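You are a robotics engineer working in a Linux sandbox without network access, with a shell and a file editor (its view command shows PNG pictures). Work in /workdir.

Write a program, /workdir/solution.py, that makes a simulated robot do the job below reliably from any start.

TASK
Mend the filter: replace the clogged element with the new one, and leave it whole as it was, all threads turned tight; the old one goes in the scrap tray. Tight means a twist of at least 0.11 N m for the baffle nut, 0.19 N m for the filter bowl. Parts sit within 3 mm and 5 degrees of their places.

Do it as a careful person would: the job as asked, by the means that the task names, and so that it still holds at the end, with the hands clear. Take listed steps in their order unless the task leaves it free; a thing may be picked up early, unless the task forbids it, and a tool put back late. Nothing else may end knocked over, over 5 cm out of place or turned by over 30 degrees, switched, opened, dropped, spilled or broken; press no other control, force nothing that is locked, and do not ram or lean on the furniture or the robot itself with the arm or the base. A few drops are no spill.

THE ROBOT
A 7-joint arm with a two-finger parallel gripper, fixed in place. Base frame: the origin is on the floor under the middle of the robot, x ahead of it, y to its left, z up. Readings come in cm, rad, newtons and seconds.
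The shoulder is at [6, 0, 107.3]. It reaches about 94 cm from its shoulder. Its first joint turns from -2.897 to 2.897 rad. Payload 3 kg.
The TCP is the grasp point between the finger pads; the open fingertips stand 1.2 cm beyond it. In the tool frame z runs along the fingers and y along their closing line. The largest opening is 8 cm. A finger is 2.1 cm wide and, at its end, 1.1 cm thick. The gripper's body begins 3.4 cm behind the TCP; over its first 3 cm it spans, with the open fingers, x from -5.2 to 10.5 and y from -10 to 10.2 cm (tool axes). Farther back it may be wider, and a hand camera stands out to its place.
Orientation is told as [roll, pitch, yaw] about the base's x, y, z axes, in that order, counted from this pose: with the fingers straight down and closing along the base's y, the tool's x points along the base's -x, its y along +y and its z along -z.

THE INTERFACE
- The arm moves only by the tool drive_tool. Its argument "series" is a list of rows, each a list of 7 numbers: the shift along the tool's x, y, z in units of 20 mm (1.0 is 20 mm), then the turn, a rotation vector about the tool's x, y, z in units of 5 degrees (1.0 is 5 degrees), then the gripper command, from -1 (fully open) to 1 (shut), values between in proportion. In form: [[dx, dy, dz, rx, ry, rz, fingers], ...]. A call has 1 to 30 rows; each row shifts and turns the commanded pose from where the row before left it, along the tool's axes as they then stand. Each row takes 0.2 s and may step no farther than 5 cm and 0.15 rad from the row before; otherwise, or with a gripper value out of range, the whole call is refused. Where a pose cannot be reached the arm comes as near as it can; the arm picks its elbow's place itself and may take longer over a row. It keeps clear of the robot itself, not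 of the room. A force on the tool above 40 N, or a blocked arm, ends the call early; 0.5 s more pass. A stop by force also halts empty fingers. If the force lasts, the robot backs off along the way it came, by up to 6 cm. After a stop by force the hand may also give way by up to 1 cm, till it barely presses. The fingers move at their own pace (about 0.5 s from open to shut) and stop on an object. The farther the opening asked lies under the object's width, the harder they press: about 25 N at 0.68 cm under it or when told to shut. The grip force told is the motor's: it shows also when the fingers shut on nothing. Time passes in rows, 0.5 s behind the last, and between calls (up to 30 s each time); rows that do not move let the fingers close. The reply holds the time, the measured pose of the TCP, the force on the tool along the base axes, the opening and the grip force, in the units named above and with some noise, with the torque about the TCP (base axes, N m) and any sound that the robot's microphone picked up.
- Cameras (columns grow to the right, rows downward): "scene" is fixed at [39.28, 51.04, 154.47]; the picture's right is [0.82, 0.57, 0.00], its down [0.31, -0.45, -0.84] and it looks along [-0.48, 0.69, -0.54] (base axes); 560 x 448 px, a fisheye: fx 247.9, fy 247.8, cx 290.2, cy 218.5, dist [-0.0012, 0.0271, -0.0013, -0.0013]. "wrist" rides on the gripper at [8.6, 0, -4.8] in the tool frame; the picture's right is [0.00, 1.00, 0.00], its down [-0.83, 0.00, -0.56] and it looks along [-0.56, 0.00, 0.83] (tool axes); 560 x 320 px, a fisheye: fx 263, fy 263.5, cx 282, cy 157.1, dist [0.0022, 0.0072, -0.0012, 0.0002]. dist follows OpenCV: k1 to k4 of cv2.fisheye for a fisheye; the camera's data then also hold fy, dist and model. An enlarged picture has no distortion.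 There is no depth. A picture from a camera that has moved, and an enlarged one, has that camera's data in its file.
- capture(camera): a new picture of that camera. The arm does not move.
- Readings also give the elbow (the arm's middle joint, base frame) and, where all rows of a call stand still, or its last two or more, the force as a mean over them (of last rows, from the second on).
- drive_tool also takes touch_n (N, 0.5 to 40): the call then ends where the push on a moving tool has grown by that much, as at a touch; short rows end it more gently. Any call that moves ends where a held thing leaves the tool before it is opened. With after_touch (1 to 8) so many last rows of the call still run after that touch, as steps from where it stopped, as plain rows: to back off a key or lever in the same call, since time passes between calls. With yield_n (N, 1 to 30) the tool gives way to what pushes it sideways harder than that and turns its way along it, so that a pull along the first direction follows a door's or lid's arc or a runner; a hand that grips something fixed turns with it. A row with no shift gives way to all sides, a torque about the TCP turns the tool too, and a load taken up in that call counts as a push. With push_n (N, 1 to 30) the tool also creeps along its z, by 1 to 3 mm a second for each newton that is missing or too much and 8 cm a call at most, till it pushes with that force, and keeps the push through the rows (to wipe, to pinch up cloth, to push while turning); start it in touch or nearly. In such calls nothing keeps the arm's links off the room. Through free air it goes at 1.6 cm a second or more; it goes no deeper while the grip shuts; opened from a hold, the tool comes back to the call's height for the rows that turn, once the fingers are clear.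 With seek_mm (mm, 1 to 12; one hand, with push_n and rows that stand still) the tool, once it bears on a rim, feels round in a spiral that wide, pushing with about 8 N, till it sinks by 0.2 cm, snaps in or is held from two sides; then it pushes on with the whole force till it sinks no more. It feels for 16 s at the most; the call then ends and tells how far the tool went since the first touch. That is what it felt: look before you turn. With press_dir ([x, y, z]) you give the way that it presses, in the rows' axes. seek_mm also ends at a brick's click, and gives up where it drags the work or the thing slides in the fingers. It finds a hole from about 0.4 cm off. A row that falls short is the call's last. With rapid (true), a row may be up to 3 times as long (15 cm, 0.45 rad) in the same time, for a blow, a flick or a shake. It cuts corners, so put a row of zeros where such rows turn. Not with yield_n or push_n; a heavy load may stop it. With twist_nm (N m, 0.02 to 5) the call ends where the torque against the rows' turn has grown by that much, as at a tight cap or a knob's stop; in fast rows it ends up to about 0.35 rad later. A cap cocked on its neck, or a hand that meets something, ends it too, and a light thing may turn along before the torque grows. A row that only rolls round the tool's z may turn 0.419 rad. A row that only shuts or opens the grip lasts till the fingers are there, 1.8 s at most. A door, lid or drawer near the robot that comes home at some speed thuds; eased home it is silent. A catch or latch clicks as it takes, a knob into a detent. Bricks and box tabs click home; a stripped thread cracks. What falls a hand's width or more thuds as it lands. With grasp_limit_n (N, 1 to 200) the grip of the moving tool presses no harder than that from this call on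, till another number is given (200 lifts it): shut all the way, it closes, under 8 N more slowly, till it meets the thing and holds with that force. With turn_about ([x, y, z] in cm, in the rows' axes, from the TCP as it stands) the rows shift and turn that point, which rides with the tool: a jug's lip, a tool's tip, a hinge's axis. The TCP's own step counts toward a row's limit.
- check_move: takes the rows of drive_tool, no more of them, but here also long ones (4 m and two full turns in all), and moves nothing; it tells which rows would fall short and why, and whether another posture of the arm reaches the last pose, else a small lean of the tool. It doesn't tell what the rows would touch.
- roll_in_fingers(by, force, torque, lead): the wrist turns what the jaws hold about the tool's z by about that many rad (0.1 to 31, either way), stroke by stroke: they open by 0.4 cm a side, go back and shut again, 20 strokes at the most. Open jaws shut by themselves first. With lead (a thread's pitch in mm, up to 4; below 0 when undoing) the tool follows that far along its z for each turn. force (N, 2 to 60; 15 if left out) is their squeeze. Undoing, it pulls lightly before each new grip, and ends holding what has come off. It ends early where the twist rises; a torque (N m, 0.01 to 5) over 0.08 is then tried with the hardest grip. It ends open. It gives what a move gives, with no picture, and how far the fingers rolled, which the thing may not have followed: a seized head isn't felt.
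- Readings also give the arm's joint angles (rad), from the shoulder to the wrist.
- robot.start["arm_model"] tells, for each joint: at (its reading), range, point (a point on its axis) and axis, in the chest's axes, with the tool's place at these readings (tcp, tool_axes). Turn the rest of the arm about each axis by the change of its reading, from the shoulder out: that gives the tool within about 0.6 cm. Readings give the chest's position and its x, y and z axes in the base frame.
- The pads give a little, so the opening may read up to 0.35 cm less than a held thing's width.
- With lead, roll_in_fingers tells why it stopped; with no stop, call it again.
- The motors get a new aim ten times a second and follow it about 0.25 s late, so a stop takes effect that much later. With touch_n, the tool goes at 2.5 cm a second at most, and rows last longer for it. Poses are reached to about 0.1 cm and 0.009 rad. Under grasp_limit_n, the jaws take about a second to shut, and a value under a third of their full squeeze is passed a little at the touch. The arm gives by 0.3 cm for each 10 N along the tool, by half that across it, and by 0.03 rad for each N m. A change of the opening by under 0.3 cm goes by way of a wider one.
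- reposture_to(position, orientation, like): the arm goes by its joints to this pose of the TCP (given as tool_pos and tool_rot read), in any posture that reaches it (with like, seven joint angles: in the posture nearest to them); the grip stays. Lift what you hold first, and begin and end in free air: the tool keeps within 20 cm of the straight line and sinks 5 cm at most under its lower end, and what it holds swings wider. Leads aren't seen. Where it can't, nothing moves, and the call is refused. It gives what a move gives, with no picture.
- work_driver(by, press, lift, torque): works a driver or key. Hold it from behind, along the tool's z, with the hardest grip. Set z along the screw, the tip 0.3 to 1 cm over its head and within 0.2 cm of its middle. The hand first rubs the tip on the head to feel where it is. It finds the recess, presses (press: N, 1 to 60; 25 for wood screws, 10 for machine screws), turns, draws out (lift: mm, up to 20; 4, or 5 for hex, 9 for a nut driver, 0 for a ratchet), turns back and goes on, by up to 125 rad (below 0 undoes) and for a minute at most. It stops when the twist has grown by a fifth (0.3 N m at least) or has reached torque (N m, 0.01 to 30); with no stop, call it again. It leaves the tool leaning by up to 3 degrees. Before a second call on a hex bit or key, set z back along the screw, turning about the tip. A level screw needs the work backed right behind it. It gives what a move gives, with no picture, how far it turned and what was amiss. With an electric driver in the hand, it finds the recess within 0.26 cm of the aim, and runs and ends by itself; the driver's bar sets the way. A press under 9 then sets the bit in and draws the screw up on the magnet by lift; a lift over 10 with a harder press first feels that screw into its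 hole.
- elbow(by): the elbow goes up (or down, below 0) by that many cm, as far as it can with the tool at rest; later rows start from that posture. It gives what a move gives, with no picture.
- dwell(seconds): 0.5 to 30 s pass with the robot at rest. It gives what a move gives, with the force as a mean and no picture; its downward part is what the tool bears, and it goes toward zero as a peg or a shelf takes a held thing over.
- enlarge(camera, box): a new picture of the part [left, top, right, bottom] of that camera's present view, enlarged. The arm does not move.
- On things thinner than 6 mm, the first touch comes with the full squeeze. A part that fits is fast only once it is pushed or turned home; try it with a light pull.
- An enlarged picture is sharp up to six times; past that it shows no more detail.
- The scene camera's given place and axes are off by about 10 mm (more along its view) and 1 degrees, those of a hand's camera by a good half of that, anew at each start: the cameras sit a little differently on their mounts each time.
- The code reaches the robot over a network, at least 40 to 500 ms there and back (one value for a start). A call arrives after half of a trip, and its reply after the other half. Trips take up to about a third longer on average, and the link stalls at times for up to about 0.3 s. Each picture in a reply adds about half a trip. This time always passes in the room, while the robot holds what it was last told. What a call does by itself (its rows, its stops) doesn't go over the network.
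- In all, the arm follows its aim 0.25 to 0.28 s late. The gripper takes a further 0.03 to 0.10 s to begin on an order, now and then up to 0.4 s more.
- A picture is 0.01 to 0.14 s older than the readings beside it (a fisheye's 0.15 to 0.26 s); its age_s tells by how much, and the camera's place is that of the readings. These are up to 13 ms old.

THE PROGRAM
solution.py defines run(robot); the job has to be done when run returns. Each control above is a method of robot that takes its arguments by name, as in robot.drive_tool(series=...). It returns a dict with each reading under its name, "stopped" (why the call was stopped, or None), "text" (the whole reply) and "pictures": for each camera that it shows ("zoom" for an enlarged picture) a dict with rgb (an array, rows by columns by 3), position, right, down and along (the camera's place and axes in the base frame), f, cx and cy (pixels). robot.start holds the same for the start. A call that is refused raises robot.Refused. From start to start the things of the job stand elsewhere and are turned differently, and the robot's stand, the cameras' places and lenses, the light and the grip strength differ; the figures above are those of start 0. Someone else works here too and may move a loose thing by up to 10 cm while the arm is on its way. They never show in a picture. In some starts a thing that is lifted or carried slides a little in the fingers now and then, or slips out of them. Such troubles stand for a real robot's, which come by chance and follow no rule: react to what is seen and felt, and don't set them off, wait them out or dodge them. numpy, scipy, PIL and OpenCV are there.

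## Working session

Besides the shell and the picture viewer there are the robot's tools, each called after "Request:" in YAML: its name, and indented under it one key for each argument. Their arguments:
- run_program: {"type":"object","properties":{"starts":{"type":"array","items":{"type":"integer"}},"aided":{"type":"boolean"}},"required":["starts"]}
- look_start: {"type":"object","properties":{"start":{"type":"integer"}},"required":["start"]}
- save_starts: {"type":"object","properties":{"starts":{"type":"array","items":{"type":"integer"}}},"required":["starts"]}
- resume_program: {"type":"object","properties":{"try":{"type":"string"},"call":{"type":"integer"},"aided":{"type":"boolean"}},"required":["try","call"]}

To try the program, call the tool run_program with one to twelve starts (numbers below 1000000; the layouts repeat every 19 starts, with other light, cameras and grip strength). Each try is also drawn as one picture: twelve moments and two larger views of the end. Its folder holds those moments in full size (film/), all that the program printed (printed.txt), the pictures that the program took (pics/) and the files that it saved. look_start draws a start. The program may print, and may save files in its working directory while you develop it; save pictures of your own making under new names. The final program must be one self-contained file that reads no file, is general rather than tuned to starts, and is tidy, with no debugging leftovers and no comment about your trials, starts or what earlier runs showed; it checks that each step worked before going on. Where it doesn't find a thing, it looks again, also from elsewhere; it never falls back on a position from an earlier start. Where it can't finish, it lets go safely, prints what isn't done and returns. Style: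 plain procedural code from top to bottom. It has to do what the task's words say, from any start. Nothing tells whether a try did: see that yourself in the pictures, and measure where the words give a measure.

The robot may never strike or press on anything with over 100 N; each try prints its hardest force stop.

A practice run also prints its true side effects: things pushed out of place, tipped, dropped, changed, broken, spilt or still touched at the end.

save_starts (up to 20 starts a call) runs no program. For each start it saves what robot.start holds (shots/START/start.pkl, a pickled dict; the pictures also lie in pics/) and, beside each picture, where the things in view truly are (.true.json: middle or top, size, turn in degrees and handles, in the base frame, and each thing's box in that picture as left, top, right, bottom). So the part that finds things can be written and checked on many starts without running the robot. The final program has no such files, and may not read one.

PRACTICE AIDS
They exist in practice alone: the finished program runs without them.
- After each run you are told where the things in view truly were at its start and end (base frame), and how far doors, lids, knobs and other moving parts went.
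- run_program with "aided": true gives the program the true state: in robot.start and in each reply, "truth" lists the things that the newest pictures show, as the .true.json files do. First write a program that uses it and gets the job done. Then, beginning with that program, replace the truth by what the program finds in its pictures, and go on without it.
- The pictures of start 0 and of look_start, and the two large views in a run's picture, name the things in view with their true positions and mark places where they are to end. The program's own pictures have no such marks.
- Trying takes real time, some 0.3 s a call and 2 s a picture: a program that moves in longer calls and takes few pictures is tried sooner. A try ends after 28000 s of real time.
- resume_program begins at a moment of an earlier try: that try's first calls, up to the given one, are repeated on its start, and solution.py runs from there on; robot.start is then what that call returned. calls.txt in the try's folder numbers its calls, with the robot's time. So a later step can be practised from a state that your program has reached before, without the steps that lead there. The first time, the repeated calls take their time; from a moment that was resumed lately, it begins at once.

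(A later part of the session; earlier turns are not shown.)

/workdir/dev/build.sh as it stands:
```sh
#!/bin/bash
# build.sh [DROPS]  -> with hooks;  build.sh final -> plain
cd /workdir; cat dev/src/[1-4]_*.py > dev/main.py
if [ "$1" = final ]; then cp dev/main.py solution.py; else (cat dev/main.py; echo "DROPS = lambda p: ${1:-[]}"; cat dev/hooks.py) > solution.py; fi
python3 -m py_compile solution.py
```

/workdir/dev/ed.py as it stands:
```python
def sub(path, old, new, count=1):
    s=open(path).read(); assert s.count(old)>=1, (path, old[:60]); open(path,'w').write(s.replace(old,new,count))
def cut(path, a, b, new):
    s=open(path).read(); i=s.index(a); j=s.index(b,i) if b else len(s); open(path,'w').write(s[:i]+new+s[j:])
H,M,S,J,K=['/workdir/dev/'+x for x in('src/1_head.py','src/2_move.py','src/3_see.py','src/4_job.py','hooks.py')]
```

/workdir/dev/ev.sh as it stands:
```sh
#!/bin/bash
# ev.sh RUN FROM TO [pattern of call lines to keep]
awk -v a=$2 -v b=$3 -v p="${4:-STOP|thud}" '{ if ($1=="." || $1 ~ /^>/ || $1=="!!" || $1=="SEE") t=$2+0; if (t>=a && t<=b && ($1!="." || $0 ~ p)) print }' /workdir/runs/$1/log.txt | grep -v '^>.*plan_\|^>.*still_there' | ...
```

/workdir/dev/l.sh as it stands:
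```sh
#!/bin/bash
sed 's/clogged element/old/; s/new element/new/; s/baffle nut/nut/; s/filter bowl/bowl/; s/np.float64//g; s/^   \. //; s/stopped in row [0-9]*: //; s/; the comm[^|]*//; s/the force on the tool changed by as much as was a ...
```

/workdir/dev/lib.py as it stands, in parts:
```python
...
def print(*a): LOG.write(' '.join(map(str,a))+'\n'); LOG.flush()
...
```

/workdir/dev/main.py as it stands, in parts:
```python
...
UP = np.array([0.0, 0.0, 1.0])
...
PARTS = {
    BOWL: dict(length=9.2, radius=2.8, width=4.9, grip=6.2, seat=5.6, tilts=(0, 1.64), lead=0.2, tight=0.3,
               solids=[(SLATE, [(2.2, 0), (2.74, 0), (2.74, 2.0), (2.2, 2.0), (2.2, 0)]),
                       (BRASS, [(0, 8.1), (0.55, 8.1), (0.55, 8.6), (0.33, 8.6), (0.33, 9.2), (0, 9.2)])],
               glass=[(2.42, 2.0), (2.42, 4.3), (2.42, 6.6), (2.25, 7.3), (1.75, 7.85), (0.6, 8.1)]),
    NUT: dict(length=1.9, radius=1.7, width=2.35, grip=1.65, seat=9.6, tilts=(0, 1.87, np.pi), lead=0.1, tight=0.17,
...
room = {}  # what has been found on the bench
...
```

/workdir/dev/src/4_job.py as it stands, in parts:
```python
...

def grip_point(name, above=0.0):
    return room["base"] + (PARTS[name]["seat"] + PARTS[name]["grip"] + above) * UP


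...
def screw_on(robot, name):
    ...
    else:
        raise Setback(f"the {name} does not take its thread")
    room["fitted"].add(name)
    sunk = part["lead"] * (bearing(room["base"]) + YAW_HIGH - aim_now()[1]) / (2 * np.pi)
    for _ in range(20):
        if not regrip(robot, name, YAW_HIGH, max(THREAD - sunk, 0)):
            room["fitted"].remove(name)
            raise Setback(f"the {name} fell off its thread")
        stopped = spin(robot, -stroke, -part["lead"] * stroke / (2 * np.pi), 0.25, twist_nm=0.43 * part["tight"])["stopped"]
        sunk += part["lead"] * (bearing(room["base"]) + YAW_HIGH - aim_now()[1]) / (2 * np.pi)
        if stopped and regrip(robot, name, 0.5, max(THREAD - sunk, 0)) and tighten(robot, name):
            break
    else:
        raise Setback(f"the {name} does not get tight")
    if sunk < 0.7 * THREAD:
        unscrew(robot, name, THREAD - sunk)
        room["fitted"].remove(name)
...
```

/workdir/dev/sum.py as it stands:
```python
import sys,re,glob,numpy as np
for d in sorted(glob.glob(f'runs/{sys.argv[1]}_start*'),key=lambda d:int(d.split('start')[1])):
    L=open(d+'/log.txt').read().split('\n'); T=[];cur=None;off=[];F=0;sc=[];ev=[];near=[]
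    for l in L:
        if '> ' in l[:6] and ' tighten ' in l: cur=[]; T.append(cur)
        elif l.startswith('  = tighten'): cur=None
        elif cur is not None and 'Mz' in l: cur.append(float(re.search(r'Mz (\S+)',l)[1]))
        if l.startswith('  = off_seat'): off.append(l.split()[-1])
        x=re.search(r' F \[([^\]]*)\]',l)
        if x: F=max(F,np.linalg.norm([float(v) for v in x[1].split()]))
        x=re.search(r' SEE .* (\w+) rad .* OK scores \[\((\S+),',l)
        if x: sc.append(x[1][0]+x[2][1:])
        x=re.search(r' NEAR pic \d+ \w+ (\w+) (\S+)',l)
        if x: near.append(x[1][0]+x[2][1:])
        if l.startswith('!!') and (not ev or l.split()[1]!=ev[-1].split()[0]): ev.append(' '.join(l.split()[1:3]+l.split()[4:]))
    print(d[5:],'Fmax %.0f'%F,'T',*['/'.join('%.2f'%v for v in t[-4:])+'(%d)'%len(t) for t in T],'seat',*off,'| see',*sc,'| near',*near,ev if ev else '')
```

Request:
run_program:
  starts: [32,33,34,35,36,37,38,39,40,41,42,43]
  aided: true

```text
start 32: the program ran to its end; ended at 643 s after 448 calls; force stops 0; side effects: none; picture: runs/020_start32/film.png
truly, at the start (base frame, cm): new element middle [40.8, 58.9, 76.0], turned 87.0 degrees; baffle nut middle [41.7, 48.8, 84.5], turned -45.0 degrees; filter bowl middle [41.7, 48.8, 84.2], turned -45.0 degrees; clogged element middle [41.7, 48.8, 81.6], turned -45.0 degrees; scrap tray top [61.5, 30.4, 74.5], turned -45.0 degrees
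truly, at the end (base frame, cm): new element middle [41.7, 48.8, 81.6], turned 86.0 degrees; baffle nut middle [41.7, 48.8, 84.5], turned 111.0 degrees; filter bowl middle [41.7, 48.8, 84.2], turned 166.0 degrees; clogged element middle [61.5, 30.4, 76.5], turned -45.0 degrees; scrap tray top [61.5, 30.4, 74.5], turned -45.0 degrees; scrap tray middle [61.5, 30.4, 75.5], turned -45.0 degrees
The filter is mended.

start 33: the program ran to its end; ended at 697 s after 420 calls; force stops 0; side effects: none; picture: runs/020_start33/film.png
truly, at the start (base frame, cm): new element middle [30.1, 68.9, 76.0], turned -9.0 degrees; baffle nut middle [45.3, 52.3, 84.5], turned -45.0 degrees; filter bowl middle [45.3, 52.3, 84.2], turned -45.0 degrees; clogged element middle [45.3, 52.3, 81.6], turned -45.0 degrees; scrap tray top [65.1, 33.9, 74.5], turned -45.0 degrees
truly, at the end (base frame, cm): new element middle [45.2, 52.4, 81.6], turned -9.0 degrees; baffle nut middle [45.3, 52.3, 84.5], turned 85.0 degrees; filter bowl middle [45.3, 52.3, 84.2], turned 169.0 degrees; clogged element middle [65.2, 33.9, 76.5], turned -45.0 degrees; scrap tray top [65.1, 33.9, 74.5], turned -45.0 degrees; scrap tray middle [65.1, 33.9, 75.5], turned -45.0 degrees; leaflet middle [70.7, 60.8, 87.3], turned -36.0 degrees
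The filter is mended.

start 34: the program ran to its end; ended at 716 s after 447 calls; force stops 0; side effects: none; picture: runs/020_start34/film.png
truly, at the start (base frame, cm): new element middle [23.1, 72.7, 76.0], turned -103.0 degrees; baffle nut middle [34.6, 55.9, 84.5], turned -45.0 degrees; filter bowl middle [34.6, 55.9, 84.2], turned -45.0 degrees; clogged element middle [34.6, 55.9, 81.6], turned -45.0 degrees; scrap tray top [54.4, 37.5, 74.5], turned -45.0 degrees
truly, at the end (base frame, cm): new element middle [34.6, 55.9, 81.6], turned -103.0 degrees; baffle nut middle [34.6, 55.9, 84.5], turned 76.0 degrees; filter bowl middle [34.6, 55.9, 84.2], turned 163.0 degrees; clogged element middle [54.6, 37.4, 76.5], turned -45.0 degrees; scrap tray top [54.4, 37.5, 74.5], turned -45.0 degrees; scrap tray middle [54.4, 37.5, 75.5], turned -45.0 degrees; leaflet middle [54.6, 75.0, 87.3], turned -59.0 degrees
The filter is mended.

start 35: the program ran to its end; ended at 813 s after 499 calls; force stops 0; side effects: none; picture: runs/020_start35/film.png
truly, at the start (base frame, cm): new element middle [35.8, 81.9, 76.0], turned -84.0 degrees; baffle nut middle [41.7, 62.9, 84.5], turned -45.0 degrees; filter bowl middle [41.7, 62.9, 84.2], turned -45.0 degrees; clogged element middle [41.7, 62.9, 81.6], turned -45.0 degrees; scrap tray top [61.5, 44.6, 74.5], turned -45.0 degrees
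truly, at the end (base frame, cm): new element middle [41.7, 62.9, 81.6], turned -84.0 degrees; baffle nut middle [41.7, 62.9, 84.5], turned 70.0 degrees; filter bowl middle [41.7, 62.9, 84.2], turned 32.0 degrees; clogged element middle [61.6, 44.6, 76.5], turned -45.0 degrees; scrap tray top [61.5, 44.6, 74.5], turned -45.0 degrees; scrap tray middle [61.5, 44.6, 75.5], turned -45.0 degrees; leaflet middle [74.9, 83.6, 87.3], turned -41.0 degrees
filter bowl: the filter bowl slipped out of the fingers
The filter is mended.

start 36: the program ran to its end; ended at 722 s after 457 calls; force stops 0; side effects: none; picture: runs/020_start36/film.png
truly, at the start (base frame, cm): new element middle [43.3, 71.3, 76.0], turned 143.0 degrees; baffle nut middle [48.8, 55.9, 84.5], turned -45.0 degrees; filter bowl middle [48.8, 55.9, 84.2], turned -45.0 degrees; clogged element middle [48.8, 55.9, 81.6], turned -45.0 degrees; scrap tray top [68.6, 37.5, 74.5], turned -45.0 degrees
truly, at the end (base frame, cm): new element middle [48.8, 55.9, 81.6], turned 141.0 degrees; baffle nut middle [48.8, 55.9, 84.5], turned -169.0 degrees; filter bowl middle [48.8, 55.9, 84.2], turned 165.0 degrees; clogged element middle [68.5, 37.4, 76.5], turned -45.0 degrees; scrap tray top [68.6, 37.5, 74.5], turned -45.0 degrees; scrap tray middle [68.6, 37.5, 75.5], turned -45.0 degrees; leaflet middle [76.0, 72.9, 87.3], turned -29.0 degrees
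The filter is mended.

start 37: the program ran to its end; ended at 769 s after 490 calls; force stops 0; side effects: none; picture: runs/020_start37/film.png
truly, at the start (base frame, cm): new element middle [20.0, 55.7, 76.0], turned 38.0 degrees; baffle nut middle [41.7, 48.8, 84.5], turned -45.0 degrees; filter bowl middle [41.7, 48.8, 84.2], turned -45.0 degrees; clogged element middle [41.7, 48.8, 81.6], turned -45.0 degrees; scrap tray top [61.5, 30.4, 74.5], turned -45.0 degrees
truly, at the end (base frame, cm): new element middle [41.7, 48.7, 81.6], turned 38.0 degrees; baffle nut middle [41.7, 48.8, 84.5], turned 139.0 degrees; filter bowl middle [41.7, 48.8, 84.2], turned 170.0 degrees; clogged element middle [61.5, 30.4, 76.5], turned -51.0 degrees; scrap tray top [61.5, 30.4, 74.5], turned -45.0 degrees; scrap tray middle [61.5, 30.4, 75.5], turned -45.0 degrees
new element: the new element slipped out of the fingers
new element: the new element slipped out of the fingers
The filter is mended.

start 38: the program ran to its end; ended at 738 s after 460 calls; force stops 0; side effects: none; picture: runs/020_start38/film.png
truly, at the start (base frame, cm): new element middle [27.7, 70.8, 76.0], turned 81.0 degrees; baffle nut middle [38.2, 59.4, 84.5], turned -45.0 degrees; filter bowl middle [38.2, 59.4, 84.2], turned -45.0 degrees; clogged element middle [38.2, 59.4, 81.6], turned -45.0 degrees; scrap tray top [58.0, 41.0, 74.5], turned -45.0 degrees
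truly, at the end (base frame, cm): new element middle [38.2, 59.4, 81.6], turned 79.0 degrees; baffle nut middle [38.2, 59.4, 84.5], turned 67.0 degrees; filter bowl middle [38.2, 59.4, 84.2], turned 164.0 degrees; clogged element middle [57.8, 41.2, 76.5], turned -44.0 degrees; scrap tray top [58.0, 41.0, 74.5], turned -45.0 degrees; scrap tray middle [58.0, 41.0, 75.5], turned -45.0 degrees; leaflet middle [61.7, 66.2, 87.3], turned -51.0 degrees
The filter is mended.

start 39: the program ran to its end; ended at 672 s after 449 calls; force stops 0; side effects: none; picture: runs/020_start39/film.png
truly, at the start (base frame, cm): new element middle [82.6, 12.9, 76.0], turned -36.0 degrees; baffle nut middle [69.0, 10.0, 84.5], turned -90.0 degrees; filter bowl middle [69.0, 10.0, 84.2], turned -90.0 degrees; scrap tray top [70.0, -17.0, 74.5], turned -90.0 degrees
truly, at the end (base frame, cm): new element middle [69.0, 10.0, 81.6], turned -37.0 degrees; baffle nut middle [69.0, 10.0, 84.5], turned -171.0 degrees; filter bowl middle [69.0, 10.0, 84.2], turned 97.0 degrees; clogged element middle [70.0, -16.9, 76.5], turned -90.0 degrees; scrap tray top [70.0, -17.0, 74.5], turned -90.0 degrees; scrap tray middle [70.0, -17.0, 75.5], turned -90.0 degrees
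The filter is mended.

start 40: the program ran to its end; ended at 745 s after 474 calls; force stops 1, the hardest at 40 N; side effects: none; picture: runs/020_start40/film.png
truly, at the start (base frame, cm): new element middle [43.3, 54.8, 76.0], turned 174.0 degrees; baffle nut middle [55.8, 55.9, 84.5], turned -45.0 degrees; filter bowl middle [55.8, 55.9, 84.2], turned -45.0 degrees; clogged element middle [55.8, 55.9, 81.6], turned -45.0 degrees; scrap tray top [75.6, 37.5, 74.5], turned -45.0 degrees
truly, at the end (base frame, cm): new element middle [55.8, 55.9, 81.6], turned 174.0 degrees; baffle nut middle [55.8, 55.9, 84.5], turned -167.0 degrees; filter bowl middle [55.8, 55.9, 84.2], turned 164.0 degrees; clogged element middle [75.6, 37.5, 76.5], turned -45.0 degrees; scrap tray top [75.6, 37.5, 74.5], turned -45.0 degrees; scrap tray middle [75.6, 37.5, 75.5], turned -45.0 degrees; leaflet middle [70.0, 75.3, 87.3], turned -33.0 degrees
The filter is mended.

start 41: the program ran to its end; ended at 639 s after 433 calls; force stops 0; side effects: none; picture: runs/020_start41/film.png
truly, at the start (base frame, cm): new element middle [30.9, 56.3, 76.0], turned -117.0 degrees; baffle nut middle [45.3, 52.3, 84.5], turned -45.0 degrees; filter bowl middle [45.3, 52.3, 84.2], turned -45.0 degrees; clogged element middle [45.3, 52.3, 81.6], turned -45.0 degrees; scrap tray top [65.1, 33.9, 74.5], turned -45.0 degrees
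truly, at the end (base frame, cm): new element middle [45.2, 52.3, 81.6], turned -117.0 degrees; baffle nut middle [45.3, 52.3, 84.5], turned -176.0 degrees; filter bowl middle [45.3, 52.3, 84.2], turned 169.0 degrees; clogged element middle [65.1, 34.0, 76.5], turned -45.0 degrees; scrap tray top [65.1, 33.9, 74.5], turned -45.0 degrees; scrap tray middle [65.1, 33.9, 75.5], turned -45.0 degrees
The filter is mended.

start 42: the program ran to its end; ended at 742 s after 442 calls; force stops 0; side effects: none; picture: runs/020_start42/film.png
truly, at the start (base frame, cm): new element middle [26.1, 59.8, 76.0], turned 136.0 degrees; baffle nut middle [48.8, 55.9, 84.5], turned -45.0 degrees; filter bowl middle [48.8, 55.9, 84.2], turned -45.0 degrees; clogged element middle [48.8, 55.9, 81.6], turned -45.0 degrees; scrap tray top [68.6, 37.5, 74.5], turned -45.0 degrees
truly, at the end (base frame, cm): new element middle [48.8, 55.8, 81.6], turned 135.0 degrees; baffle nut middle [48.8, 55.9, 84.5], turned -155.0 degrees; filter bowl middle [48.8, 55.9, 84.2], turned 165.0 degrees; clogged element middle [68.5, 37.5, 76.5], turned -45.0 degrees; scrap tray top [68.6, 37.5, 74.5], turned -45.0 degrees; scrap tray middle [68.6, 37.5, 75.5], turned -45.0 degrees
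The filter is mended.

start 43: the program ran to its end; ended at 997 s after 525 calls; force stops 0; side effects: none; picture: runs/020_start43/film.png
truly, at the start (base frame, cm): new element middle [35.7, 59.8, 76.0], turned -95.0 degrees; filter bowl middle [45.2, 66.5, 84.2], turned -45.0 degrees; scrap tray top [65.0, 48.1, 74.5], turned -45.0 degrees
truly, at the end (base frame, cm): new element middle [45.3, 66.5, 81.6], turned -94.0 degrees; baffle nut middle [45.2, 66.5, 84.5], turned -165.0 degrees; filter bowl middle [45.2, 66.5, 84.2], turned 36.0 degrees; clogged element middle [65.2, 48.0, 76.5], turned -45.0 degrees; scrap tray top [65.0, 48.1, 74.5], turned -45.0 degrees; scrap tray middle [65.0, 48.1, 75.5], turned -45.0 degrees
filter bowl: the filter bowl slipped out of the fingers
The filter is mended.
```

```bash
cd /workdir && python3 dev/sum.py 020 | cut -c1-420; grep -n "passed its limit" runs/020_start40/log.txt | cut -c1-300
```

```text
020_start32 Fmax 10 T 0.21/0.21/0.17/0.35(9) 0.38/0.26/0.33/0.50(8) seat 0.14 | see e.85 e.87 e.67 e.88 n.76 b.8 e.68 | near e.73 n.76 b.72 
020_start33 Fmax 9 T 0.20/0.19/0.16/0.27(5) 0.27/0.32/0.33/0.34(6) seat 0.06 | see e.74 e.87 e.71 e.86 n.77 b.8 e.72 | near e.71 n.79 b.70 
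020_start34 Fmax 11 T 0.15/0.18/0.16/0.22(10) 0.33/0.27/0.29/0.81(9) seat 0.12 | see e.76 e.83 e.71 e.84 n.74 b.78 e.71 | near e.72 n.76 b.70 
020_start35 Fmax 9 T 0.06/0.20/0.21/0.20(5) 0.32/0.30/0.34/0.32(9) seat 0.09 | see e.7 e.88 e.65 e.86 n.8 b.8 e.68 | near e.77 n.78 b.70 ['136.90 take_from_filter the filter bowl slipped out of the fingers']
020_start36 Fmax 17 T 0.20/0.08/0.17/0.25(8) 0.29/0.32/0.32/0.96(9) seat 0.10 | see e.72 e.84 e.66 e.81 n.72 b.79 e.66 | near e.68 n.75 b.69 
020_start37 Fmax 10 T 0.15/0.23/0.22/0.26(8) 0.26/0.33/0.36/0.33(6) seat 0.11 | see e.74 e.82 e.68 e.83 e.79 e.84 e.72 e.75 n.74 b.79 e.68 | near e.68 e.65 e.94 n.78 b.71 ['388.20 lower_onto_filter the new element slipped out of the fingers', '433.20 lower_onto_filter the new element slipped out of the fingers']
020_start38 Fmax 13 T 0.21/0.10/0.15/0.27(8) 0.29/0.35/0.32/0.35(8) seat 0.07 | see e.75 e.82 e.68 e.83 n.71 b.78 e.68 | near e.73 n.79 b.72 
020_start39 Fmax 10 T 0.11/0.22/0.21/0.24(6) 0.30/0.33/0.34/0.33(7) seat 0.06 | see e.81 e.79 e.71 e.86 n.78 b.76 e.7 | near e.76 n.76 b.71 
020_start40 Fmax 11 T 0.03/0.01/-0.02/0.01(24) 0.15/0.17/0.23/0.28(8) 0.34/0.32/0.29/0.41(8) seat 0.12 | see e.79 e.88 e.73 e.9 n.81 b.8 e.73 | near e.78 n.74 b.73 
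020_start41 Fmax 15 T 0.14/0.16/0.24/0.25(6) 0.30/0.32/0.34/0.32(6) seat 0.13 | see e.83 e.88 e.72 e.88 n.78 b.8 e.72 | near e.74 n.78 b.71 
020_start42 Fmax 10 T 0.05/0.12/0.19/0.25(6) 0.32/0.28/0.33/1.20(9) seat 0.12 | see e.78 e.84 e.68 e.86 n.74 b.81 e.68 | near e.68 n.77 b.72 
020_start43 Fmax 14 T 0.15/0.22/0.14/0.18(12) 0.28/0.31/0.33/0.34(6) seat 0.07 | see e.55 e.88 e.73 e.89 n.76 b.8 e.71 | near e.67 n.76 b.75 ['169.10 take_from_filter the filter bowl slipped out of the fingers']
320:   . 485.00 spin<screw_on<attempt p [55.83 55.94 85.74] r [0.01 0.   1.5 ] F [1.  0.2 0. ] Mz 0.00 g 2.29 43.90 q [-0.14  0.99 -0.59] STOP stopped in row 10: the force on the tool passed its limit at 40 N (the readings are from a  | off [0.04 0.02 0.74] est [-0.08  0.    0.56] tilt 0 yaw -139.00
```

```bash
cd /workdir && sed -n 296,400p runs/020_start40/log.txt | bash dev/l.sh | cut -c1-190 | grep -v "tighten<" | head -70; grep -B1 -A3 "40 N" runs/020_start40/calls.txt | cut -c1-400 | head
```

```text
448.60 follow<move<pick p [30.41 64.31 79. ] r [0. 0. 1.46] F [ 0. -0.8 0.5] Mz 0.02 g 5.18 0.10 q [-0.1 0.72 -0.2 ] 
>>>> 448.60 still_there nut
449.60 look<look<still_there p [30.42 64.28 78.99] r [0. 0. 1.46] F [ 0.1 -0.2 0.1] Mz 0.00 g 5.18 0.10 q [-0.1 0.72 -0.2 ] 
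 NEAR pic 21 nut 0.74 err [ 0.06 -0.07 -0.02]
 = still_there True
450.90 follow<move<settle p [30.43 64.28 78.99] r [0. 0. 1.47] F [-0.5 0.8 -0.1] Mz -0.02 g 5.18 0.10 q [-0.11 0.72 -0.2 ] 
454.10 follow<move<pick p [30.55 64.21 75.51] r [0. 0. 1.47] F [-0.7 0. -0.4] Mz 0.04 g 5.18 0.10 q [-0.09 0.68 -0.22] 
455.60 set_fingers<take_hold<pick p [30.55 64.21 75.53] r [0. 0. 1.47] F [ 0.9 -0.2 0.6] Mz 0.02 g 2.33 44.00 q [-0.09 0.68 -0.22] 
457.30 follow<move<pick p [30.45 64.2 76.88] r [0. 0. 1.47] F [0.3 0.3 0.7] Mz -0.01 g 2.33 43.80 q [-0.09 0.69 -0.22] | off [-0.11 -0.04 0.58] tilt 0 yaw 89.00
>> 457.30 lower_onto_filter nut 0.60 3.44 0.00
458.50 follow<move<travel p [30.46 64.21 77.82] r [0. 0. 1.47] F [-0.1 -0.6 -0.4] Mz 0.03 g 2.33 43.70 q [-0.09 0.7 -0.22] | off [-0.09 -0.03 0.62] tilt 0 yaw 89.00
462.90 follow<travel<travel p [55.95 55.82 88.02] r [-0. -0. -2.85] F [-0.8 0.5 -0.3] Mz -0.01 g 2.30 43.90 q [-0.4 1.06 -2.41] | off [-0.05 0.01 0.62] tilt 0 yaw -149.00
463.80 follow<move<settle p [55.94 55.83 88.03] r [-0. -0. -2.84] F [0. 0. 0.] Mz 0.02 g 2.30 43.90 q [-0.4 1.06 -2.42] | off [-0.05 0.02 0.53] tilt 0 yaw -149.00
464.80 follow<move<settle p [55.81 55.89 88.01] r [-0. -0. -2.84] F [-1. 0.1 0.1] Mz 0.00 g 2.30 43.80 q [-0.4 1.05 -2.42] | off [-0.1 -0.04 0.61] tilt 0 yaw -149.00
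467.50 follow<move<lower_onto_filter p [55.9 55.88 85.73] r [ 0. 0. -2.84] F [ 0.3 -0.4 0.9] Mz -0.03 g 2.30 43.90 q [-0.41 1.02 -2.41] STOP touch| off [-0.09 -0.05 0.63] tilt 0 yaw -149.00
471.10 spin<screw_on p [55.8 55.93 85.68] r [ 0. 0. -0.56] F [-3.1 -1.7 2.9] Mz -0.01 g 2.30 44.30 q [0.2 0.99 1.31] | off [-0.02 -0.03 0.58] tilt 0 yaw -18.00
472.00 follow<move<is_fast p [55.8 55.93 85.68] r [ 0. 0. -0.56] F [-2.7 -0.7 1. ] Mz 0.01 g 2.30 43.90 q [0.2 0.99 1.31] | off [-0.02 -0.03 0.58] tilt 0 yaw -18.00
472.90 follow<move<is_fast p [55.8 55.93 85.68] r [ 0. 0. -0.56] F [-2.6 0. -2.5] Mz -0.01 g 2.30 44.40 q [0.2 0.99 1.31] | off [-0.02 -0.03 0.58] tilt 0 yaw -18.00
473.90 follow<move<is_fast p [55.8 55.93 85.68] r [ 0. 0. -0.56] F [-2.6 -0.2 -5.1] Mz 0.00 g 2.30 43.80 q [0.2 0.99 1.31] | off [-0.02 -0.03 0.58] tilt 0 yaw -18.00
474.80 follow<move<is_fast p [55.8 55.93 85.68] r [ 0. 0. -0.56] F [-5.1 -3.8 3.1] Mz -0.01 g 2.30 44.80 q [0.2 0.99 1.31] | off [-0.02 -0.03 0.58] tilt 0 yaw -18.00
477.20 set_fingers<regrip<screw_on p [55.8 55.92 85.68] r [ 0. 0. -0.56] F [-0.1 0. 0.3] Mz 0.01 g 3.99 0.00 q [0.2 0.99 1.31] 
479.90 spin<regrip<screw_on p [55.79 55.92 85.56] r [ 0. 0.01 -2.83] F [ 1.1 -0.7 0.1] Mz -0.01 g 3.99 0.00 q [-0.48 1.02 -2.38] 
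480.90 follow<move<settle p [55.91 55.92 85.58] r [-0. -0. -2.85] F [-0.1 -0.7 -0.2] Mz 0.01 g 3.99 0.10 q [-0.47 1.04 -2.38] 
482.40 set_fingers<take_hold<regrip p [55.92 55.9 85.58] r [-0. -0. -2.85] F [ 0.6 -0.3 0.5] Mz -0.01 g 3.14 44.10 q [-0.47 1.04 -2.38] 
485.00 spin<screw_on p [55.83 55.94 85.74] r [0.01 0. 1.5 ] F [1. 0.2 0. ] Mz 0.00 g 2.29 43.90 q [-0.14 0.99 -0.59] STOP the force on the tool passed its limit at 40 N (the readings are fro
486.50 set_fingers<regrip<screw_on p [55.83 55.94 85.74] r [0.01 0. 1.5 ] F [-0.9 -0.4 0.3] Mz -0.02 g 3.98 0.00 q [-0.14 0.99 -0.59] 
487.50 spin<regrip<screw_on p [55.84 55.92 85.71] r [0.01 0. 1.34] F [-0.7 1.2 -0.9] Mz 0.00 g 3.98 0.00 q [-0.11 0.99 -0.45] 
488.40 follow<move<settle p [55.87 55.8 85.72] r [-0. -0. 1.34] F [-0.3 0.8 0.8] Mz 0.05 g 3.98 0.00 q [-0.12 0.97 -0.45] 
489.40 follow<move<settle p [55.84 55.9 85.7 ] r [-0. -0. 1.34] F [ 1. 0.1 -0.1] Mz 0.02 g 3.98 0.00 q [-0.12 0.98 -0.44] 
490.90 set_fingers<take_hold<regrip p [55.84 55.91 85.7 ] r [-0. -0. 1.34] F [ 0.2 0. -0.3] Mz -0.01 g 2.32 44.00 q [-0.12 0.98 -0.44] 
>> 490.90 tighten nut
 = tighten False
515.00 set_fingers<regrip<screw_on p [55.8 55.86 85.66] r [-0. -0.01 0.51] F [-0.6 0.2 0.4] Mz -0.02 g 3.94 0.00 q [0.01 0.97 0.33] 
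517.40 spin<regrip<screw_on p [55.83 55.87 85.7 ] r [ 0. 0.01 -2.83] F [-0.4 -0.2 -0.4] Mz -0.02 g 3.94 0.00 q [-0.48 1.03 -2.38] 
518.30 follow<move<settle p [55.83 55.95 85.68] r [ 0. -0. -2.84] F [-0.5 -0.5 -0.2] Mz 0.03 g 3.94 0.10 q [-0.47 1.04 -2.38] 
519.90 set_fingers<take_hold<regrip p [55.86 55.89 85.68] r [ 0. -0. -2.84] F [ 0.6 -2.6 0. ] Mz 0.02 g 2.31 43.90 q [-0.47 1.04 -2.38] 
523.80 spin<screw_on p [55.83 55.9 85.64] r [ 0. 0. -0.56] F [ 0.1 0.2 -0.2] Mz -0.03 g 2.31 43.70 q [0.18 0.98 1.32] | off [ 0.02 -0.02 0.64] tilt 0 yaw -56.00
525.40 set_fingers<regrip<screw_on p [55.83 55.9 85.64] r [ 0. 0. -0.56] F [0.5 0. 0.4] Mz -0.04 g 3.92 0.00 q [0.18 0.98 1.32] 
528.30 spin<regrip<screw_on p [55.83 55.94 85.64] r [-0. 0. -2.84] F [ 0.2 -0.6 -0.8] Mz -0.02 g 3.92 0.00 q [-0.47 1.03 -2.39] 
529.30 follow<move<settle p [55.81 55.92 85.67] r [-0. 0. -2.84] F [ 1.1 -0.2 0.4] Mz 0.02 g 3.92 0.10 q [-0.46 1.03 -2.38] 
530.80 set_fingers<take_hold<regrip p [55.79 55.87 85.65] r [-0. 0. -2.84] F [ 0.4 0.2 -0.3] Mz -0.03 g 2.29 43.80 q [-0.46 1.03 -2.38] 
534.70 spin<screw_on p [55.89 55.86 85.58] r [ 0. 0. -0.56] F [ 4. 0.2 -0.1] Mz -0.02 g 2.29 43.90 q [0.18 0.98 1.32] | off [ 0.1 -0.02 0.68] tilt 0 yaw 75.00
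536.30 set_fingers<regrip<screw_on p [55.77 55.95 85.68] r [ 0. 0. -0.56] F [0.6 0. 0.6] Mz -0.01 g 4.00 0.00 q [0.18 0.98 1.31] 
539.20 spin<regrip<screw_on p [55.84 55.86 85.73] r [ 0. -0.01 -2.84] F [-0.7 0.9 -0.2] Mz 0.03 g 4.00 0.00 q [-0.45 1.04 -2.39] 
540.20 follow<move<settle p [55.84 55.87 85.64] r [ 0. -0. -2.84] F [ 0. 0.6 -0.2] Mz 0.01 g 4.00 0.10 q [-0.45 1.03 -2.39] 
541.70 set_fingers<take_hold<regrip p [55.91 55.92 85.58] r [ 0. -0. -2.84] F [ 1.6 2.5 -0.2] Mz 0.00 g 2.33 44.50 q [-0.45 1.03 -2.39] 
545.70 spin<screw_on p [55.75 55.92 85.51] r [ 0. -0. -0.56] F [-1.7 2.3 -0.1] Mz -0.01 g 2.33 44.10 q [0.17 0.98 1.33] | off [-0.05 0.01 0.71] tilt 0 yaw -155.00
547.00 set_fingers<regrip<screw_on p [55.87 55.87 85.59] r [ 0. 0. -0.56] F [ 0.1 0.4 -0.6] Mz 0.01 g 3.95 0.00 q [0.17 0.98 1.32] 
550.20 spin<regrip<screw_on p [55.91 55.83 85.55] r [ 0. -0. -2.84] F [-0.2 0.4 0.6] Mz -0.01 g 3.95 0.20 q [-0.47 1.04 -2.38] 
551.10 follow<move<settle p [55.86 55.86 85.54] r [ 0. -0. -2.84] F [ 0.4 -0.3 -0.1] Mz 0.01 g 3.95 0.10 q [-0.47 1.04 -2.38] 
552.70 set_fingers<take_hold<regrip p [55.73 55.85 85.53] r [ 0. -0.01 -2.84] F [-3.1 -0.7 -0.4] Mz 0.04 g 2.34 43.70 q [-0.47 1.04 -2.38] 
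556.60 spin<screw_on p [55.94 55.84 85.45] r [ 0. -0. -0.57] F [ 3.1 -0.5 -0.3] Mz -0.02 g 2.34 44.70 q [0.18 0.98 1.32] | off [ 0.15 -0.03 0.65] tilt 0 yaw -24.00
558.20 set_fingers<regrip<screw_on p [55.82 55.91 85.57] r [ 0. -0. -0.56] F [ 0.4 -0.5 0.2] Mz -0.02 g 3.89 0.00 q [0.18 0.98 1.31] 
561.10 spin<regrip<screw_on p [55.84 55.92 85.53] r [ 0. 0. -2.83] F [-0.5 -0.2 -0.5] Mz 0.00 g 3.89 0.00 q [-0.46 1.03 -2.39] 
562.10 follow<move<settle p [55.85 55.89 85.36] r [ 0. -0. -2.84] F [ 0.5 -0.3 -0.6] Mz 0.00 g 3.89 0.00 q [-0.46 1.03 -2.39] 
563.60 set_fingers<take_hold<regrip p [55.85 55.87 85.37] r [ 0. -0. -2.84] F [-1.1 -0.5 0.6] Mz 0.02 g 2.28 43.70 q [-0.46 1.03 -2.39] 
568.30 spin<screw_on p [55.85 55.87 85.31] r [-0. 0. -0.56] F [-0.9 -0.8 -2.2] Mz -0.01 g 2.28 44.30 q [0.19 0.98 1.31] | off [0.06 0. 0.61] tilt 0 yaw 106.00
570.70 set_fingers<regrip<screw_on p [55.84 55.87 85.39] r [-0. 0. -0.56] F [-0.6 -0.1 0.5] Mz 0.02 g 4.01 0.00 q [0.19 0.99 1.31] 
573.60 spin<regrip<screw_on p [55.82 55.79 85.36] r [ 0. 0. -2.84] F [-0.4 -0.8 0.1] Mz -0.03 g 4.01 0.00 q [-0.49 1.03 -2.38] 
574.50 follow<move<settle p [55.88 55.94 85.49] r [ 0. 0. -2.84] F [ 0.2 -0.3 -0.4] Mz 0.02 g 4.01 0.10 q [-0.48 1.04 -2.38] 
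576.10 set_fingers<take_hold<regrip p [55.89 55.91 85.48] r [ 0. 0. -2.84] F [-0.2 -1.1 -0.2] Mz 0.05 g 2.34 44.40 q [-0.48 1.04 -2.38] 
580.00 spin<screw_on p [55.8 55.91 85.42] r [ 0. 0. -0.56] F [-2.7 -2. 1.3] Mz 0.00 g 2.34 43.60 q [0.16 0.98 1.32] | off [-0.01 -0.01 0.72] tilt 0 yaw -123.00
581.60 set_fingers<regrip<screw_on p [55.9 55.92 85.42] r [ 0. 0. -0.56] F [0.5 0.6 0.7] Mz 0.01 g 3.94 0.20 q [0.16 0.98 1.32] 
584.30 spin<regrip<screw_on p [55.86 55.91 85.46] r [ 0. 0. -2.83] F [-0.7 -0.3 0.1] Mz -0.03 g 3.94 0.20 q [-0.48 1.03 -2.38] 
585.30 follow<move<settle p [55.76 55.78 85.33] r [ 0. 0. -2.84] F [-1.3 0.1 0.5] Mz 0.03 g 3.94 0.10 q [-0.48 1.03 -2.37] 
586.20 follow<move<settle p [55.85 55.93 85.33] r [ 0. 0. -2.84] F [-0.3 -0.6 -0.1] Mz -0.01 g 3.94 0.00 q [-0.48 1.03 -2.38] 
587.80 set_fingers<take_hold<regrip p [55.88 55.89 85.34] r [ 0. 0. -2.84] F [ 0.6 -0.5 0.4] Mz -0.01 g 2.34 44.00 q [-0.48 1.03 -2.37] 
591.70 spin<screw_on p [55.83 55.9 85.28] r [ 0. 0. -0.56] F [ 0.7 -0.5 0.1] Mz -0.01 g 2.34 44.00 q [0.18 0.98 1.31] | off [ 0.02 -0.02 0.68] tilt 0 yaw 9.00
593.20 set_fingers<regrip<screw_on p [55.83 55.9 85.28] r [ 0. 0. -0.56] F [-0.3 1.3 -0.7] Mz 0.00 g 4.02 0.00 q [0.18 0.97 1.31] 
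596.00 spin<regrip<screw_on p [55.75 55.95 85.27] r [-0. -0. -2.83] F [0.6 0.8 0.8] Mz -0.02 g 4.02 0.10 q [-0.46 1.03 -2.39] 
```

```bash
cd /workdir && for s in 35 43 32; do echo == $s; awk '/> .* screw_on filter bowl/{f=1} f' runs/020_start$s/log.txt | grep "spin<screw_on\|lower_onto.*STOP" | bash dev/l.sh | cut -c1-200; done; bash dev/ev.sh 020_start35 125 160 "."
```

```text
== 35
737.90 follow<move<lower_onto_filter p [41.71 62.95 86.51] r [-0. 0. -2.63] F [-0.6 -1.1 -0.8] Mz 0.01 g 4.89 26.90 q [-0.67 1.04 -2.27] STOP touch| off [ 0.02 -0.05 1.71] tilt 0 yaw 31.00
741.30 spin<screw_on p [41.69 62.97 86.39] r [-0. 0. -0.35] F [-2.7 0.5 3.3] Mz -0.05 g 4.89 27.10 q [-0.03 0.92 1.42] | off [-0.03 -0.06 1.69] tilt 0 yaw 162.00
754.70 spin<screw_on p [41.67 62.98 86.07] r [ 0. 0. -0.35] F [-2. 0.8 -0.4] Mz -0.02 g 4.91 26.80 q [-0.02 0.91 1.42] | off [-0.06 -0.06 1.47] tilt 0 yaw -67.00
765.50 spin<screw_on p [41.76 62.92 85.95] r [ 0. 0. -0.35] F [-1.1 0.5 0.1] Mz -0.04 g 4.86 27.20 q [-0.01 0.91 1.41] | off [ 0.05 -0.04 1.55] tilt 0 yaw 63.00
775.90 spin<screw_on p [41.64 62.96 85.84] r [ 0. 0. -0.35] F [-1.1 -5. 1.2] Mz -0.07 g 4.84 26.70 q [-0.03 0.91 1.42] | off [-0.04 0.06 1.54] tilt 0 yaw -166.00
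786.60 spin<screw_on p [41.69 62.94 85.82] r [ 0. -0. 1.08] F [0.8 0. 0.6] Mz -0.02 g 4.81 26.10 q [-0.25 0.92 0.1 ] STOP the torque grew by the amount asked| off [ 0.04 -0.03 1.62] tilt 0 yaw 50.00
== 43
905.70 follow<move<lower_onto_filter p [45.44 66.6 86.61] r [ 0. 0.01 -2.64] F [-0.6 -0.2 0.5] Mz -0.04 g 4.88 22.00 q [-0.58 1.16 -2.38] STOP touch| off [-0.27 -0.03 1.81] tilt 0 yaw 36.00
909.40 spin<screw_on p [45.15 66.53 86.45] r [-0. 0. -0.36] F [ -7.7 -10.5 4.9] Mz -0.05 g 4.83 21.00 q [0.01 1.08 1.39] | off [-0.06 -0.01 1.75] tilt 0 yaw 171.00
928.50 spin<screw_on p [45.21 66.5 86.32] r [-0. 0. -0.36] F [-0.6 0.7 3. ] Mz -0.02 g 4.88 22.10 q [0.03 1.07 1.39] | off [ 0.01 -0. 1.72] tilt 0 yaw -58.00
940.30 spin<screw_on p [45.2 66.5 86.03] r [ 0. 0. -0.36] F [-3.5 -1.1 1.8] Mz -0.03 g 4.91 22.40 q [0.04 1.06 1.39] | off [ 0. -0. 1.63] tilt 0 yaw 72.00
952.60 spin<screw_on p [45.26 66.47 85.93] r [ 0. -0. -0.36] F [ 0.5 -0.6 0.4] Mz -0.03 g 4.92 21.70 q [0.04 1.06 1.39] | off [0.07 0.01 1.63] tilt 0 yaw -157.00
963.80 spin<screw_on p [45.23 66.48 85.89] r [-0. -0. 0.93] F [-1.1 1.1 0.3] Mz -0.02 g 4.89 22.20 q [-0.16 1.06 0.18] STOP the torque grew by the amount asked| off [0.01 0.04 1.69] tilt 0 yaw 48.00
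== 32
571.40 follow<move<lower_onto_filter p [41.78 48.84 86.52] r [ 0. -0. -2.74] F [ 4.2 1.2 -0.5] Mz 0.04 g 4.79 38.40 q [-0.54 0.76 -2.25] STOP touch| off [-0.09 0.01 1.72] tilt 0 yaw 168.00
574.80 spin<screw_on p [41.62 48.85 86.4 ] r [ 0. -0. -0.46] F [ 0.2 -0.2 4.4] Mz -0.06 g 4.79 37.90 q [-0.01 0.67 1.41] | off [-0.09 -0.01 1.7 ] tilt 0 yaw -61.00
588.80 spin<screw_on p [41.67 48.82 86.16] r [-0. 0. -0.47] F [-1.4 -2.6 0.1] Mz 0.01 g 4.86 37.50 q [-0.02 0.67 1.42] | off [-0.04 0. 1.56] tilt 0 yaw 70.00
599.10 spin<screw_on p [41.68 48.8 86.19] r [ 0. -0. -0.46] F [-0.8 -0.7 2.1] Mz -0.05 g 4.87 38.10 q [-0.02 0.67 1.42] | off [-0.01 0.01 1.79] tilt 0 yaw -159.00
609.60 spin<screw_on p [41.69 48.81 86. ] r [ 0. -0. -0.47] F [-4.2 -2.3 3.4] Mz 0.00 g 4.88 38.60 q [-0.01 0.66 1.42] | off [-0.01 -0. 1.7 ] tilt 0 yaw -29.00
619.90 spin<screw_on p [41.67 48.8 85.85] r [0. 0. 0.9] F [-0.3 -0.8 -0.2] Mz -0.05 g 4.87 37.70 q [-0.2 0.67 0.17] STOP the torque grew by the amount asked| off [-0.02 -0.03 1.65] tilt 0 yaw 179.00
126.00 set_fingers<take_hold<regrip p [41.67 62.95 86.28] r [ 0. 0. -0.34] F [ 0.2 -0.1 -0.7] g 4.86 26.90 q [0.5 0.98 1.14] 
127.70 unscrew p [41.67 62.95 86.28] r [ 0. 0. -0.34] F [-1.2 -0.6 -1.8] g 4.86 27.10 q [0.5 0.98 1.14] | off [-0.01 0.05 1.58] tilt 0 yaw 153.00
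131.10 spin<unscrew<take_from_filter p [41.65 62.99 86.49] r [ 0.01 -0. -2.62] F [ 0. 0.2 -0.7] g 4.84 26.30 q [-0.13 0.93 -2.54] | off [0.05 0.01 1.59] tilt 1 yaw 21.00
131.90 is_fast p [41.63 62.99 86.63] r [ 0.01 -0. -2.62] F [-0.1 0.8 -0.6] g 4.84 26.80 q [-0.13 0.93 -2.54] | off [0.07 0.02 1.53] tilt 1 yaw 21.00
132.80 is_fast p [41.66 62.97 86.82] r [ 0.01 -0. -2.62] F [ 0.1 0.8 -0.4] g 4.84 26.50 q [-0.13 0.93 -2.54] | off [ 0.05 -0.01 1.52] tilt 1 yaw 21.00
133.70 is_fast p [41.64 63.01 86.88] r [ 0.01 -0. -2.62] F [ 0.7 -0.1 -0.6] g 4.84 26.80 q [-0.13 0.93 -2.54] | off [0.05 0.03 1.58] tilt 1 yaw 21.00
134.50 is_fast p [41.7 62.96 87.09] r [-0.01 0. -2.62] F [-0.3 0.2 -0.5] g 4.84 26.70 q [-0.12 0.92 -2.54] | off [ 0.02 -0.02 1.59] tilt 1 yaw 21.00
136.90 take_from_filter p [41.71 62.98 89.7 ] r [ 0. -0. -2.62] F [ 0.3 -0.1 4.2] g 1.03 27.00 q [-0.12 0.98 -2.54] STOP the held thing left the tool| off [-0.03 0.06 4.9 ] tilt 0 yaw 21.00
!! 136.90 take_from_filter Setback the bowl slipped out of the fingers
!! 136.90 take_off Setback the bowl slipped out of the fingers
> 136.90 clear_hand
138.80 set_fingers<clear_hand p [41.71 62.98 89.7 ] r [ 0. -0.01 -2.62] F [-0.9 -0.2 -0.2] g 5.06 0.00 q [-0.12 0.98 -2.54] 
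142.40 rise_to p [41.66 62.98 93.82] r [-0.01 0. -2.62] F [ 0.5 -0.1 0.1] g 5.06 0.00 q [-0.12 1.04 -2.54] 
> 142.40 take_off bowl
>> 142.40 locate bowl
143.80 set_fingers<locate<take_off p [41.66 62.98 93.82] r [-0.01 0. -2.62] F [-0.1 -1.4 -0.7] g 8.01 0.10 q [-0.12 1.04 -2.54] 
144.80 travel p [41.68 62.96 94.37] r [-0.01 0. -2.62] F [0. 0.5 0.4] g 8.01 0.00 q [-0.12 1.05 -2.54] 
150.20 follow<travel<travel p [40.36 60.59 94.42] r [0. 0. 1.05] F [-0.1 -0.1 -0.1] g 8.01 0.10 q [ 0.18 1. -0.1 ] 
151.00 look<look<open_view p [40.38 60.58 94.44] r [0. 0. 1.06] F [-0.5 0.4 -0.4] g 8.01 0.10 q [ 0.18 1. -0.1 ] 
 SEE 151.00 pic 13 bowl rad 3 NONE scores [(0.3, 94)] at [44.97 70.27 76.54] yaw -161.77 err [ 3.27 7.37 -8.26] true tilt 0 21.00
 SEE 151.00 pic 13 bowl rad 35 NONE scores [(0.32, 94), (0.31, 94), (0.31, 94), (0.31, 94)] at [46.49 69.49 76.54] yaw -73.12 err [ 4.79 6.59 -8.26] true tilt 0 21.00
```

```bash
cd /workdir && grep -h "= room" runs/016_*/log.txt runs/020_*/log.txt runs/017_*/log.txt | awk '{gsub(/[\[\]]/," "); printf "%s ", $5}'; echo; for d in runs/016_* runs/020_*; do grep "take_hold<regrip" $d/log.txt | grep -o " g [0-9.]*" | awk -v d=$d '{g=$2; if ((g>2.5 && g<2.62) || (g>2.9 && g<4.6) || g>5.05) printf "%s:%s ", d, g}'; done; echo; python3 - <<'EOF'
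import re,glob,numpy as np
# slides of held parts: change of the true offset along the tool's z between consecutive calls
out=[]
for f in sorted(glob.glob('runs/016_*/log.txt')+glob.glob('runs/020_*/log.txt')):
    prev=None
    for l in open(f):
        if not l.startswith('   .'): continue
        x=re.search(r'\| off \[([^\]]*)\] est \[([^\]]*)\]',l)
        if not x: prev=None; continue
        o=np.array(x[1].split(),float)
        if prev is not None and np.linalg.norm(o-prev)>0.4: out.append((f[5:16],l.split()[1],l.split()[2][-22:],np.round(o-prev,2).tolist(),re.search(r' g (\S+)',l)[1]))
        prev=o
for o in out: print(*o)
EOF
```

```text
73.95 73.97 73.99 74.06 73.93 73.98 73.99 74.05 73.95 74. 73.95 74.01 74.1 74.01 74.02 73.99 73.99 73.95 73.98 73.93 73.93 74. 74.06 74.09 73.96 74.13 74.02 73.96 73.96 74.06 73.95 74.05 
runs/020_start36:3.19 runs/020_start40:3.14 
016_start10 143.40 <move<take_from_filter [0.04, -0.03, 1.78] 4.83
016_start10 147.00 follow<travel<travel [-4.19, -2.37, 4.31] 0.00
016_start10 462.20 follow<travel<travel [2.99, -0.7, 2.78] 0.00
016_start18 646.10 follow<move<travel [0.09, -0.03, 0.71] 4.81
016_start21 354.40 follow<travel<travel [5.25, 3.97, 2.33] 0.00
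020_start34 152.60 follow<travel<travel [-0.0, 0.01, 0.76] 4.79
020_start35 136.90 <move<take_from_filter [-0.05, 0.08, 3.31] 1.03
020_start37 388.20 follow<travel<travel [-2.43, 7.67, 6.39] 0.00
020_start37 433.20 follow<travel<travel [-12.28, 16.17, 13.15] 0.01
020_start43 169.10 <move<take_from_filter [-0.03, 0.02, 4.48] 0.00
```

```bash
cd /workdir && python3 - <<'EOF'
import re,glob
for want in ('bowl','nut'):
  for d in sorted(glob.glob('runs/020_*')+glob.glob('runs/016_*'))[:20]:
    cur=None
    for l in open(d+'/log.txt'):
        if '> ' in l[:6] and ' tighten ' in l and want in l: cur=[]
        elif l.startswith('  = tighten') and cur is not None: print(want,d[5:],*cur[-12:]); cur=None
        elif cur is not None and 'Mz' in l: cur.append(re.search(r'Mz (\S+)',l)[1].replace('0.','.'))
EOF
```

```text
bowl 016_start10 .20 .25 .27 .29 .32 .25 .51 .86
bowl 016_start14 .27 .35 .30 .35
bowl 016_start15 .28 .23 .28 .32 .31 .66 .52
bowl 016_start16 .23 .30 .22 .28 .27 .58 .69
bowl 016_start17 .27 .19 .26 .33 .34 .22 .67
bowl 016_start18 .28 .25 .31 .33 .32 .79 1.03
bowl 016_start19 .20 .27 .27 .31 .32 .44 .59
bowl 016_start20 .19 .21 .24 .33 .40 .48
bowl 016_start21 .24 .21 .28 .33 .33 .70 1.00
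bowl 016_start22 .26 .23 .34 .28 .31 .63
bowl 016_start7 .20 .22 .25 .29 .34 .34
bowl 016_start8 .30 .30 .32 .32 .33 .78 .68
bowl 020_start32 .26 .24 .26 .30 .38 .26 .33 .50
bowl 020_start33 .21 .20 .27 .32 .33 .34
bowl 020_start34 .20 .26 .23 .27 .30 .33 .27 .29 .81
bowl 020_start35 .16 .19 .22 .26 .29 .32 .30 .34 .32
bowl 020_start36 .25 .23 .27 .25 .29 .29 .32 .32 .96
bowl 020_start37 .26 .24 .26 .33 .36 .33
bowl 020_start38 .19 .27 .18 .28 .29 .35 .32 .35
bowl 020_start39 .23 .22 .27 .30 .33 .34 .33
nut 016_start10 .15 .16 .20 .21
nut 016_start14 .23 .29
nut 016_start15 .07 .12 .13 .18 .13 .18 .15 .43 .39
nut 016_start16 .15 .15 .19 .15 .08 .29
nut 016_start17 .14 .22 .14 .09 .11 .21
nut 016_start18 .11 .16 .22 .13 .21
nut 016_start19 .17 .16 .27 .18 .34
nut 016_start20 .10 .09 .17 .20 .21
nut 016_start21 .03 .08 .12 .03 .14 .25 .20
nut 016_start22 .14 .09 .15 .18 .14 .24 .35
nut 016_start7 .04 .19 .07 .22
nut 016_start8 .06 .11 .14 .13 .13 .13 .22 .26
nut 020_start32 .05 .13 .12 .10 .17 .21 .21 .17 .35
nut 020_start33 .14 .20 .19 .16 .27
nut 020_start34 .07 .08 .06 .12 .16 .21 .15 .18 .16 .22
nut 020_start35 .09 .06 .20 .21 .20
nut 020_start36 .08 .14 .14 .16 .20 .08 .17 .25
nut 020_start37 .06 .05 .12 .13 .15 .23 .22 .26
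nut 020_start38 .07 .12 .05 .10 .21 .10 .15 .27
nut 020_start39 .09 .10 .11 .22 .21 .24
```

```bash
cd /workdir/dev && cat > /tmp/e.py <<'EOF'
from ed import *
sub(J,'''def grip_point(name, above=0.0):
    return room["base"] + (PARTS[name]["seat"] + PARTS[name]["grip"] + above) * UP''','''def grip_point(name, above):
    """Where a part is taken that is so far above its seat: a little high, to keep off the nut's flange."""
    return room["base"] + (PARTS[name]["seat"] + above + PARTS[name]["grip"] + 0.25) * UP''')
sub(H,'lead=0.2, tight=0.3,','lead=0.2, tight=0.27,')
sub(J,'twist_nm=0.43 * part["tight"]','twist_nm=0.45 * part["tight"]')
EOF
PYTHONPATH=. python3 /tmp/e.py && cd .. && bash dev/build.sh
```

```text
(no output)
```

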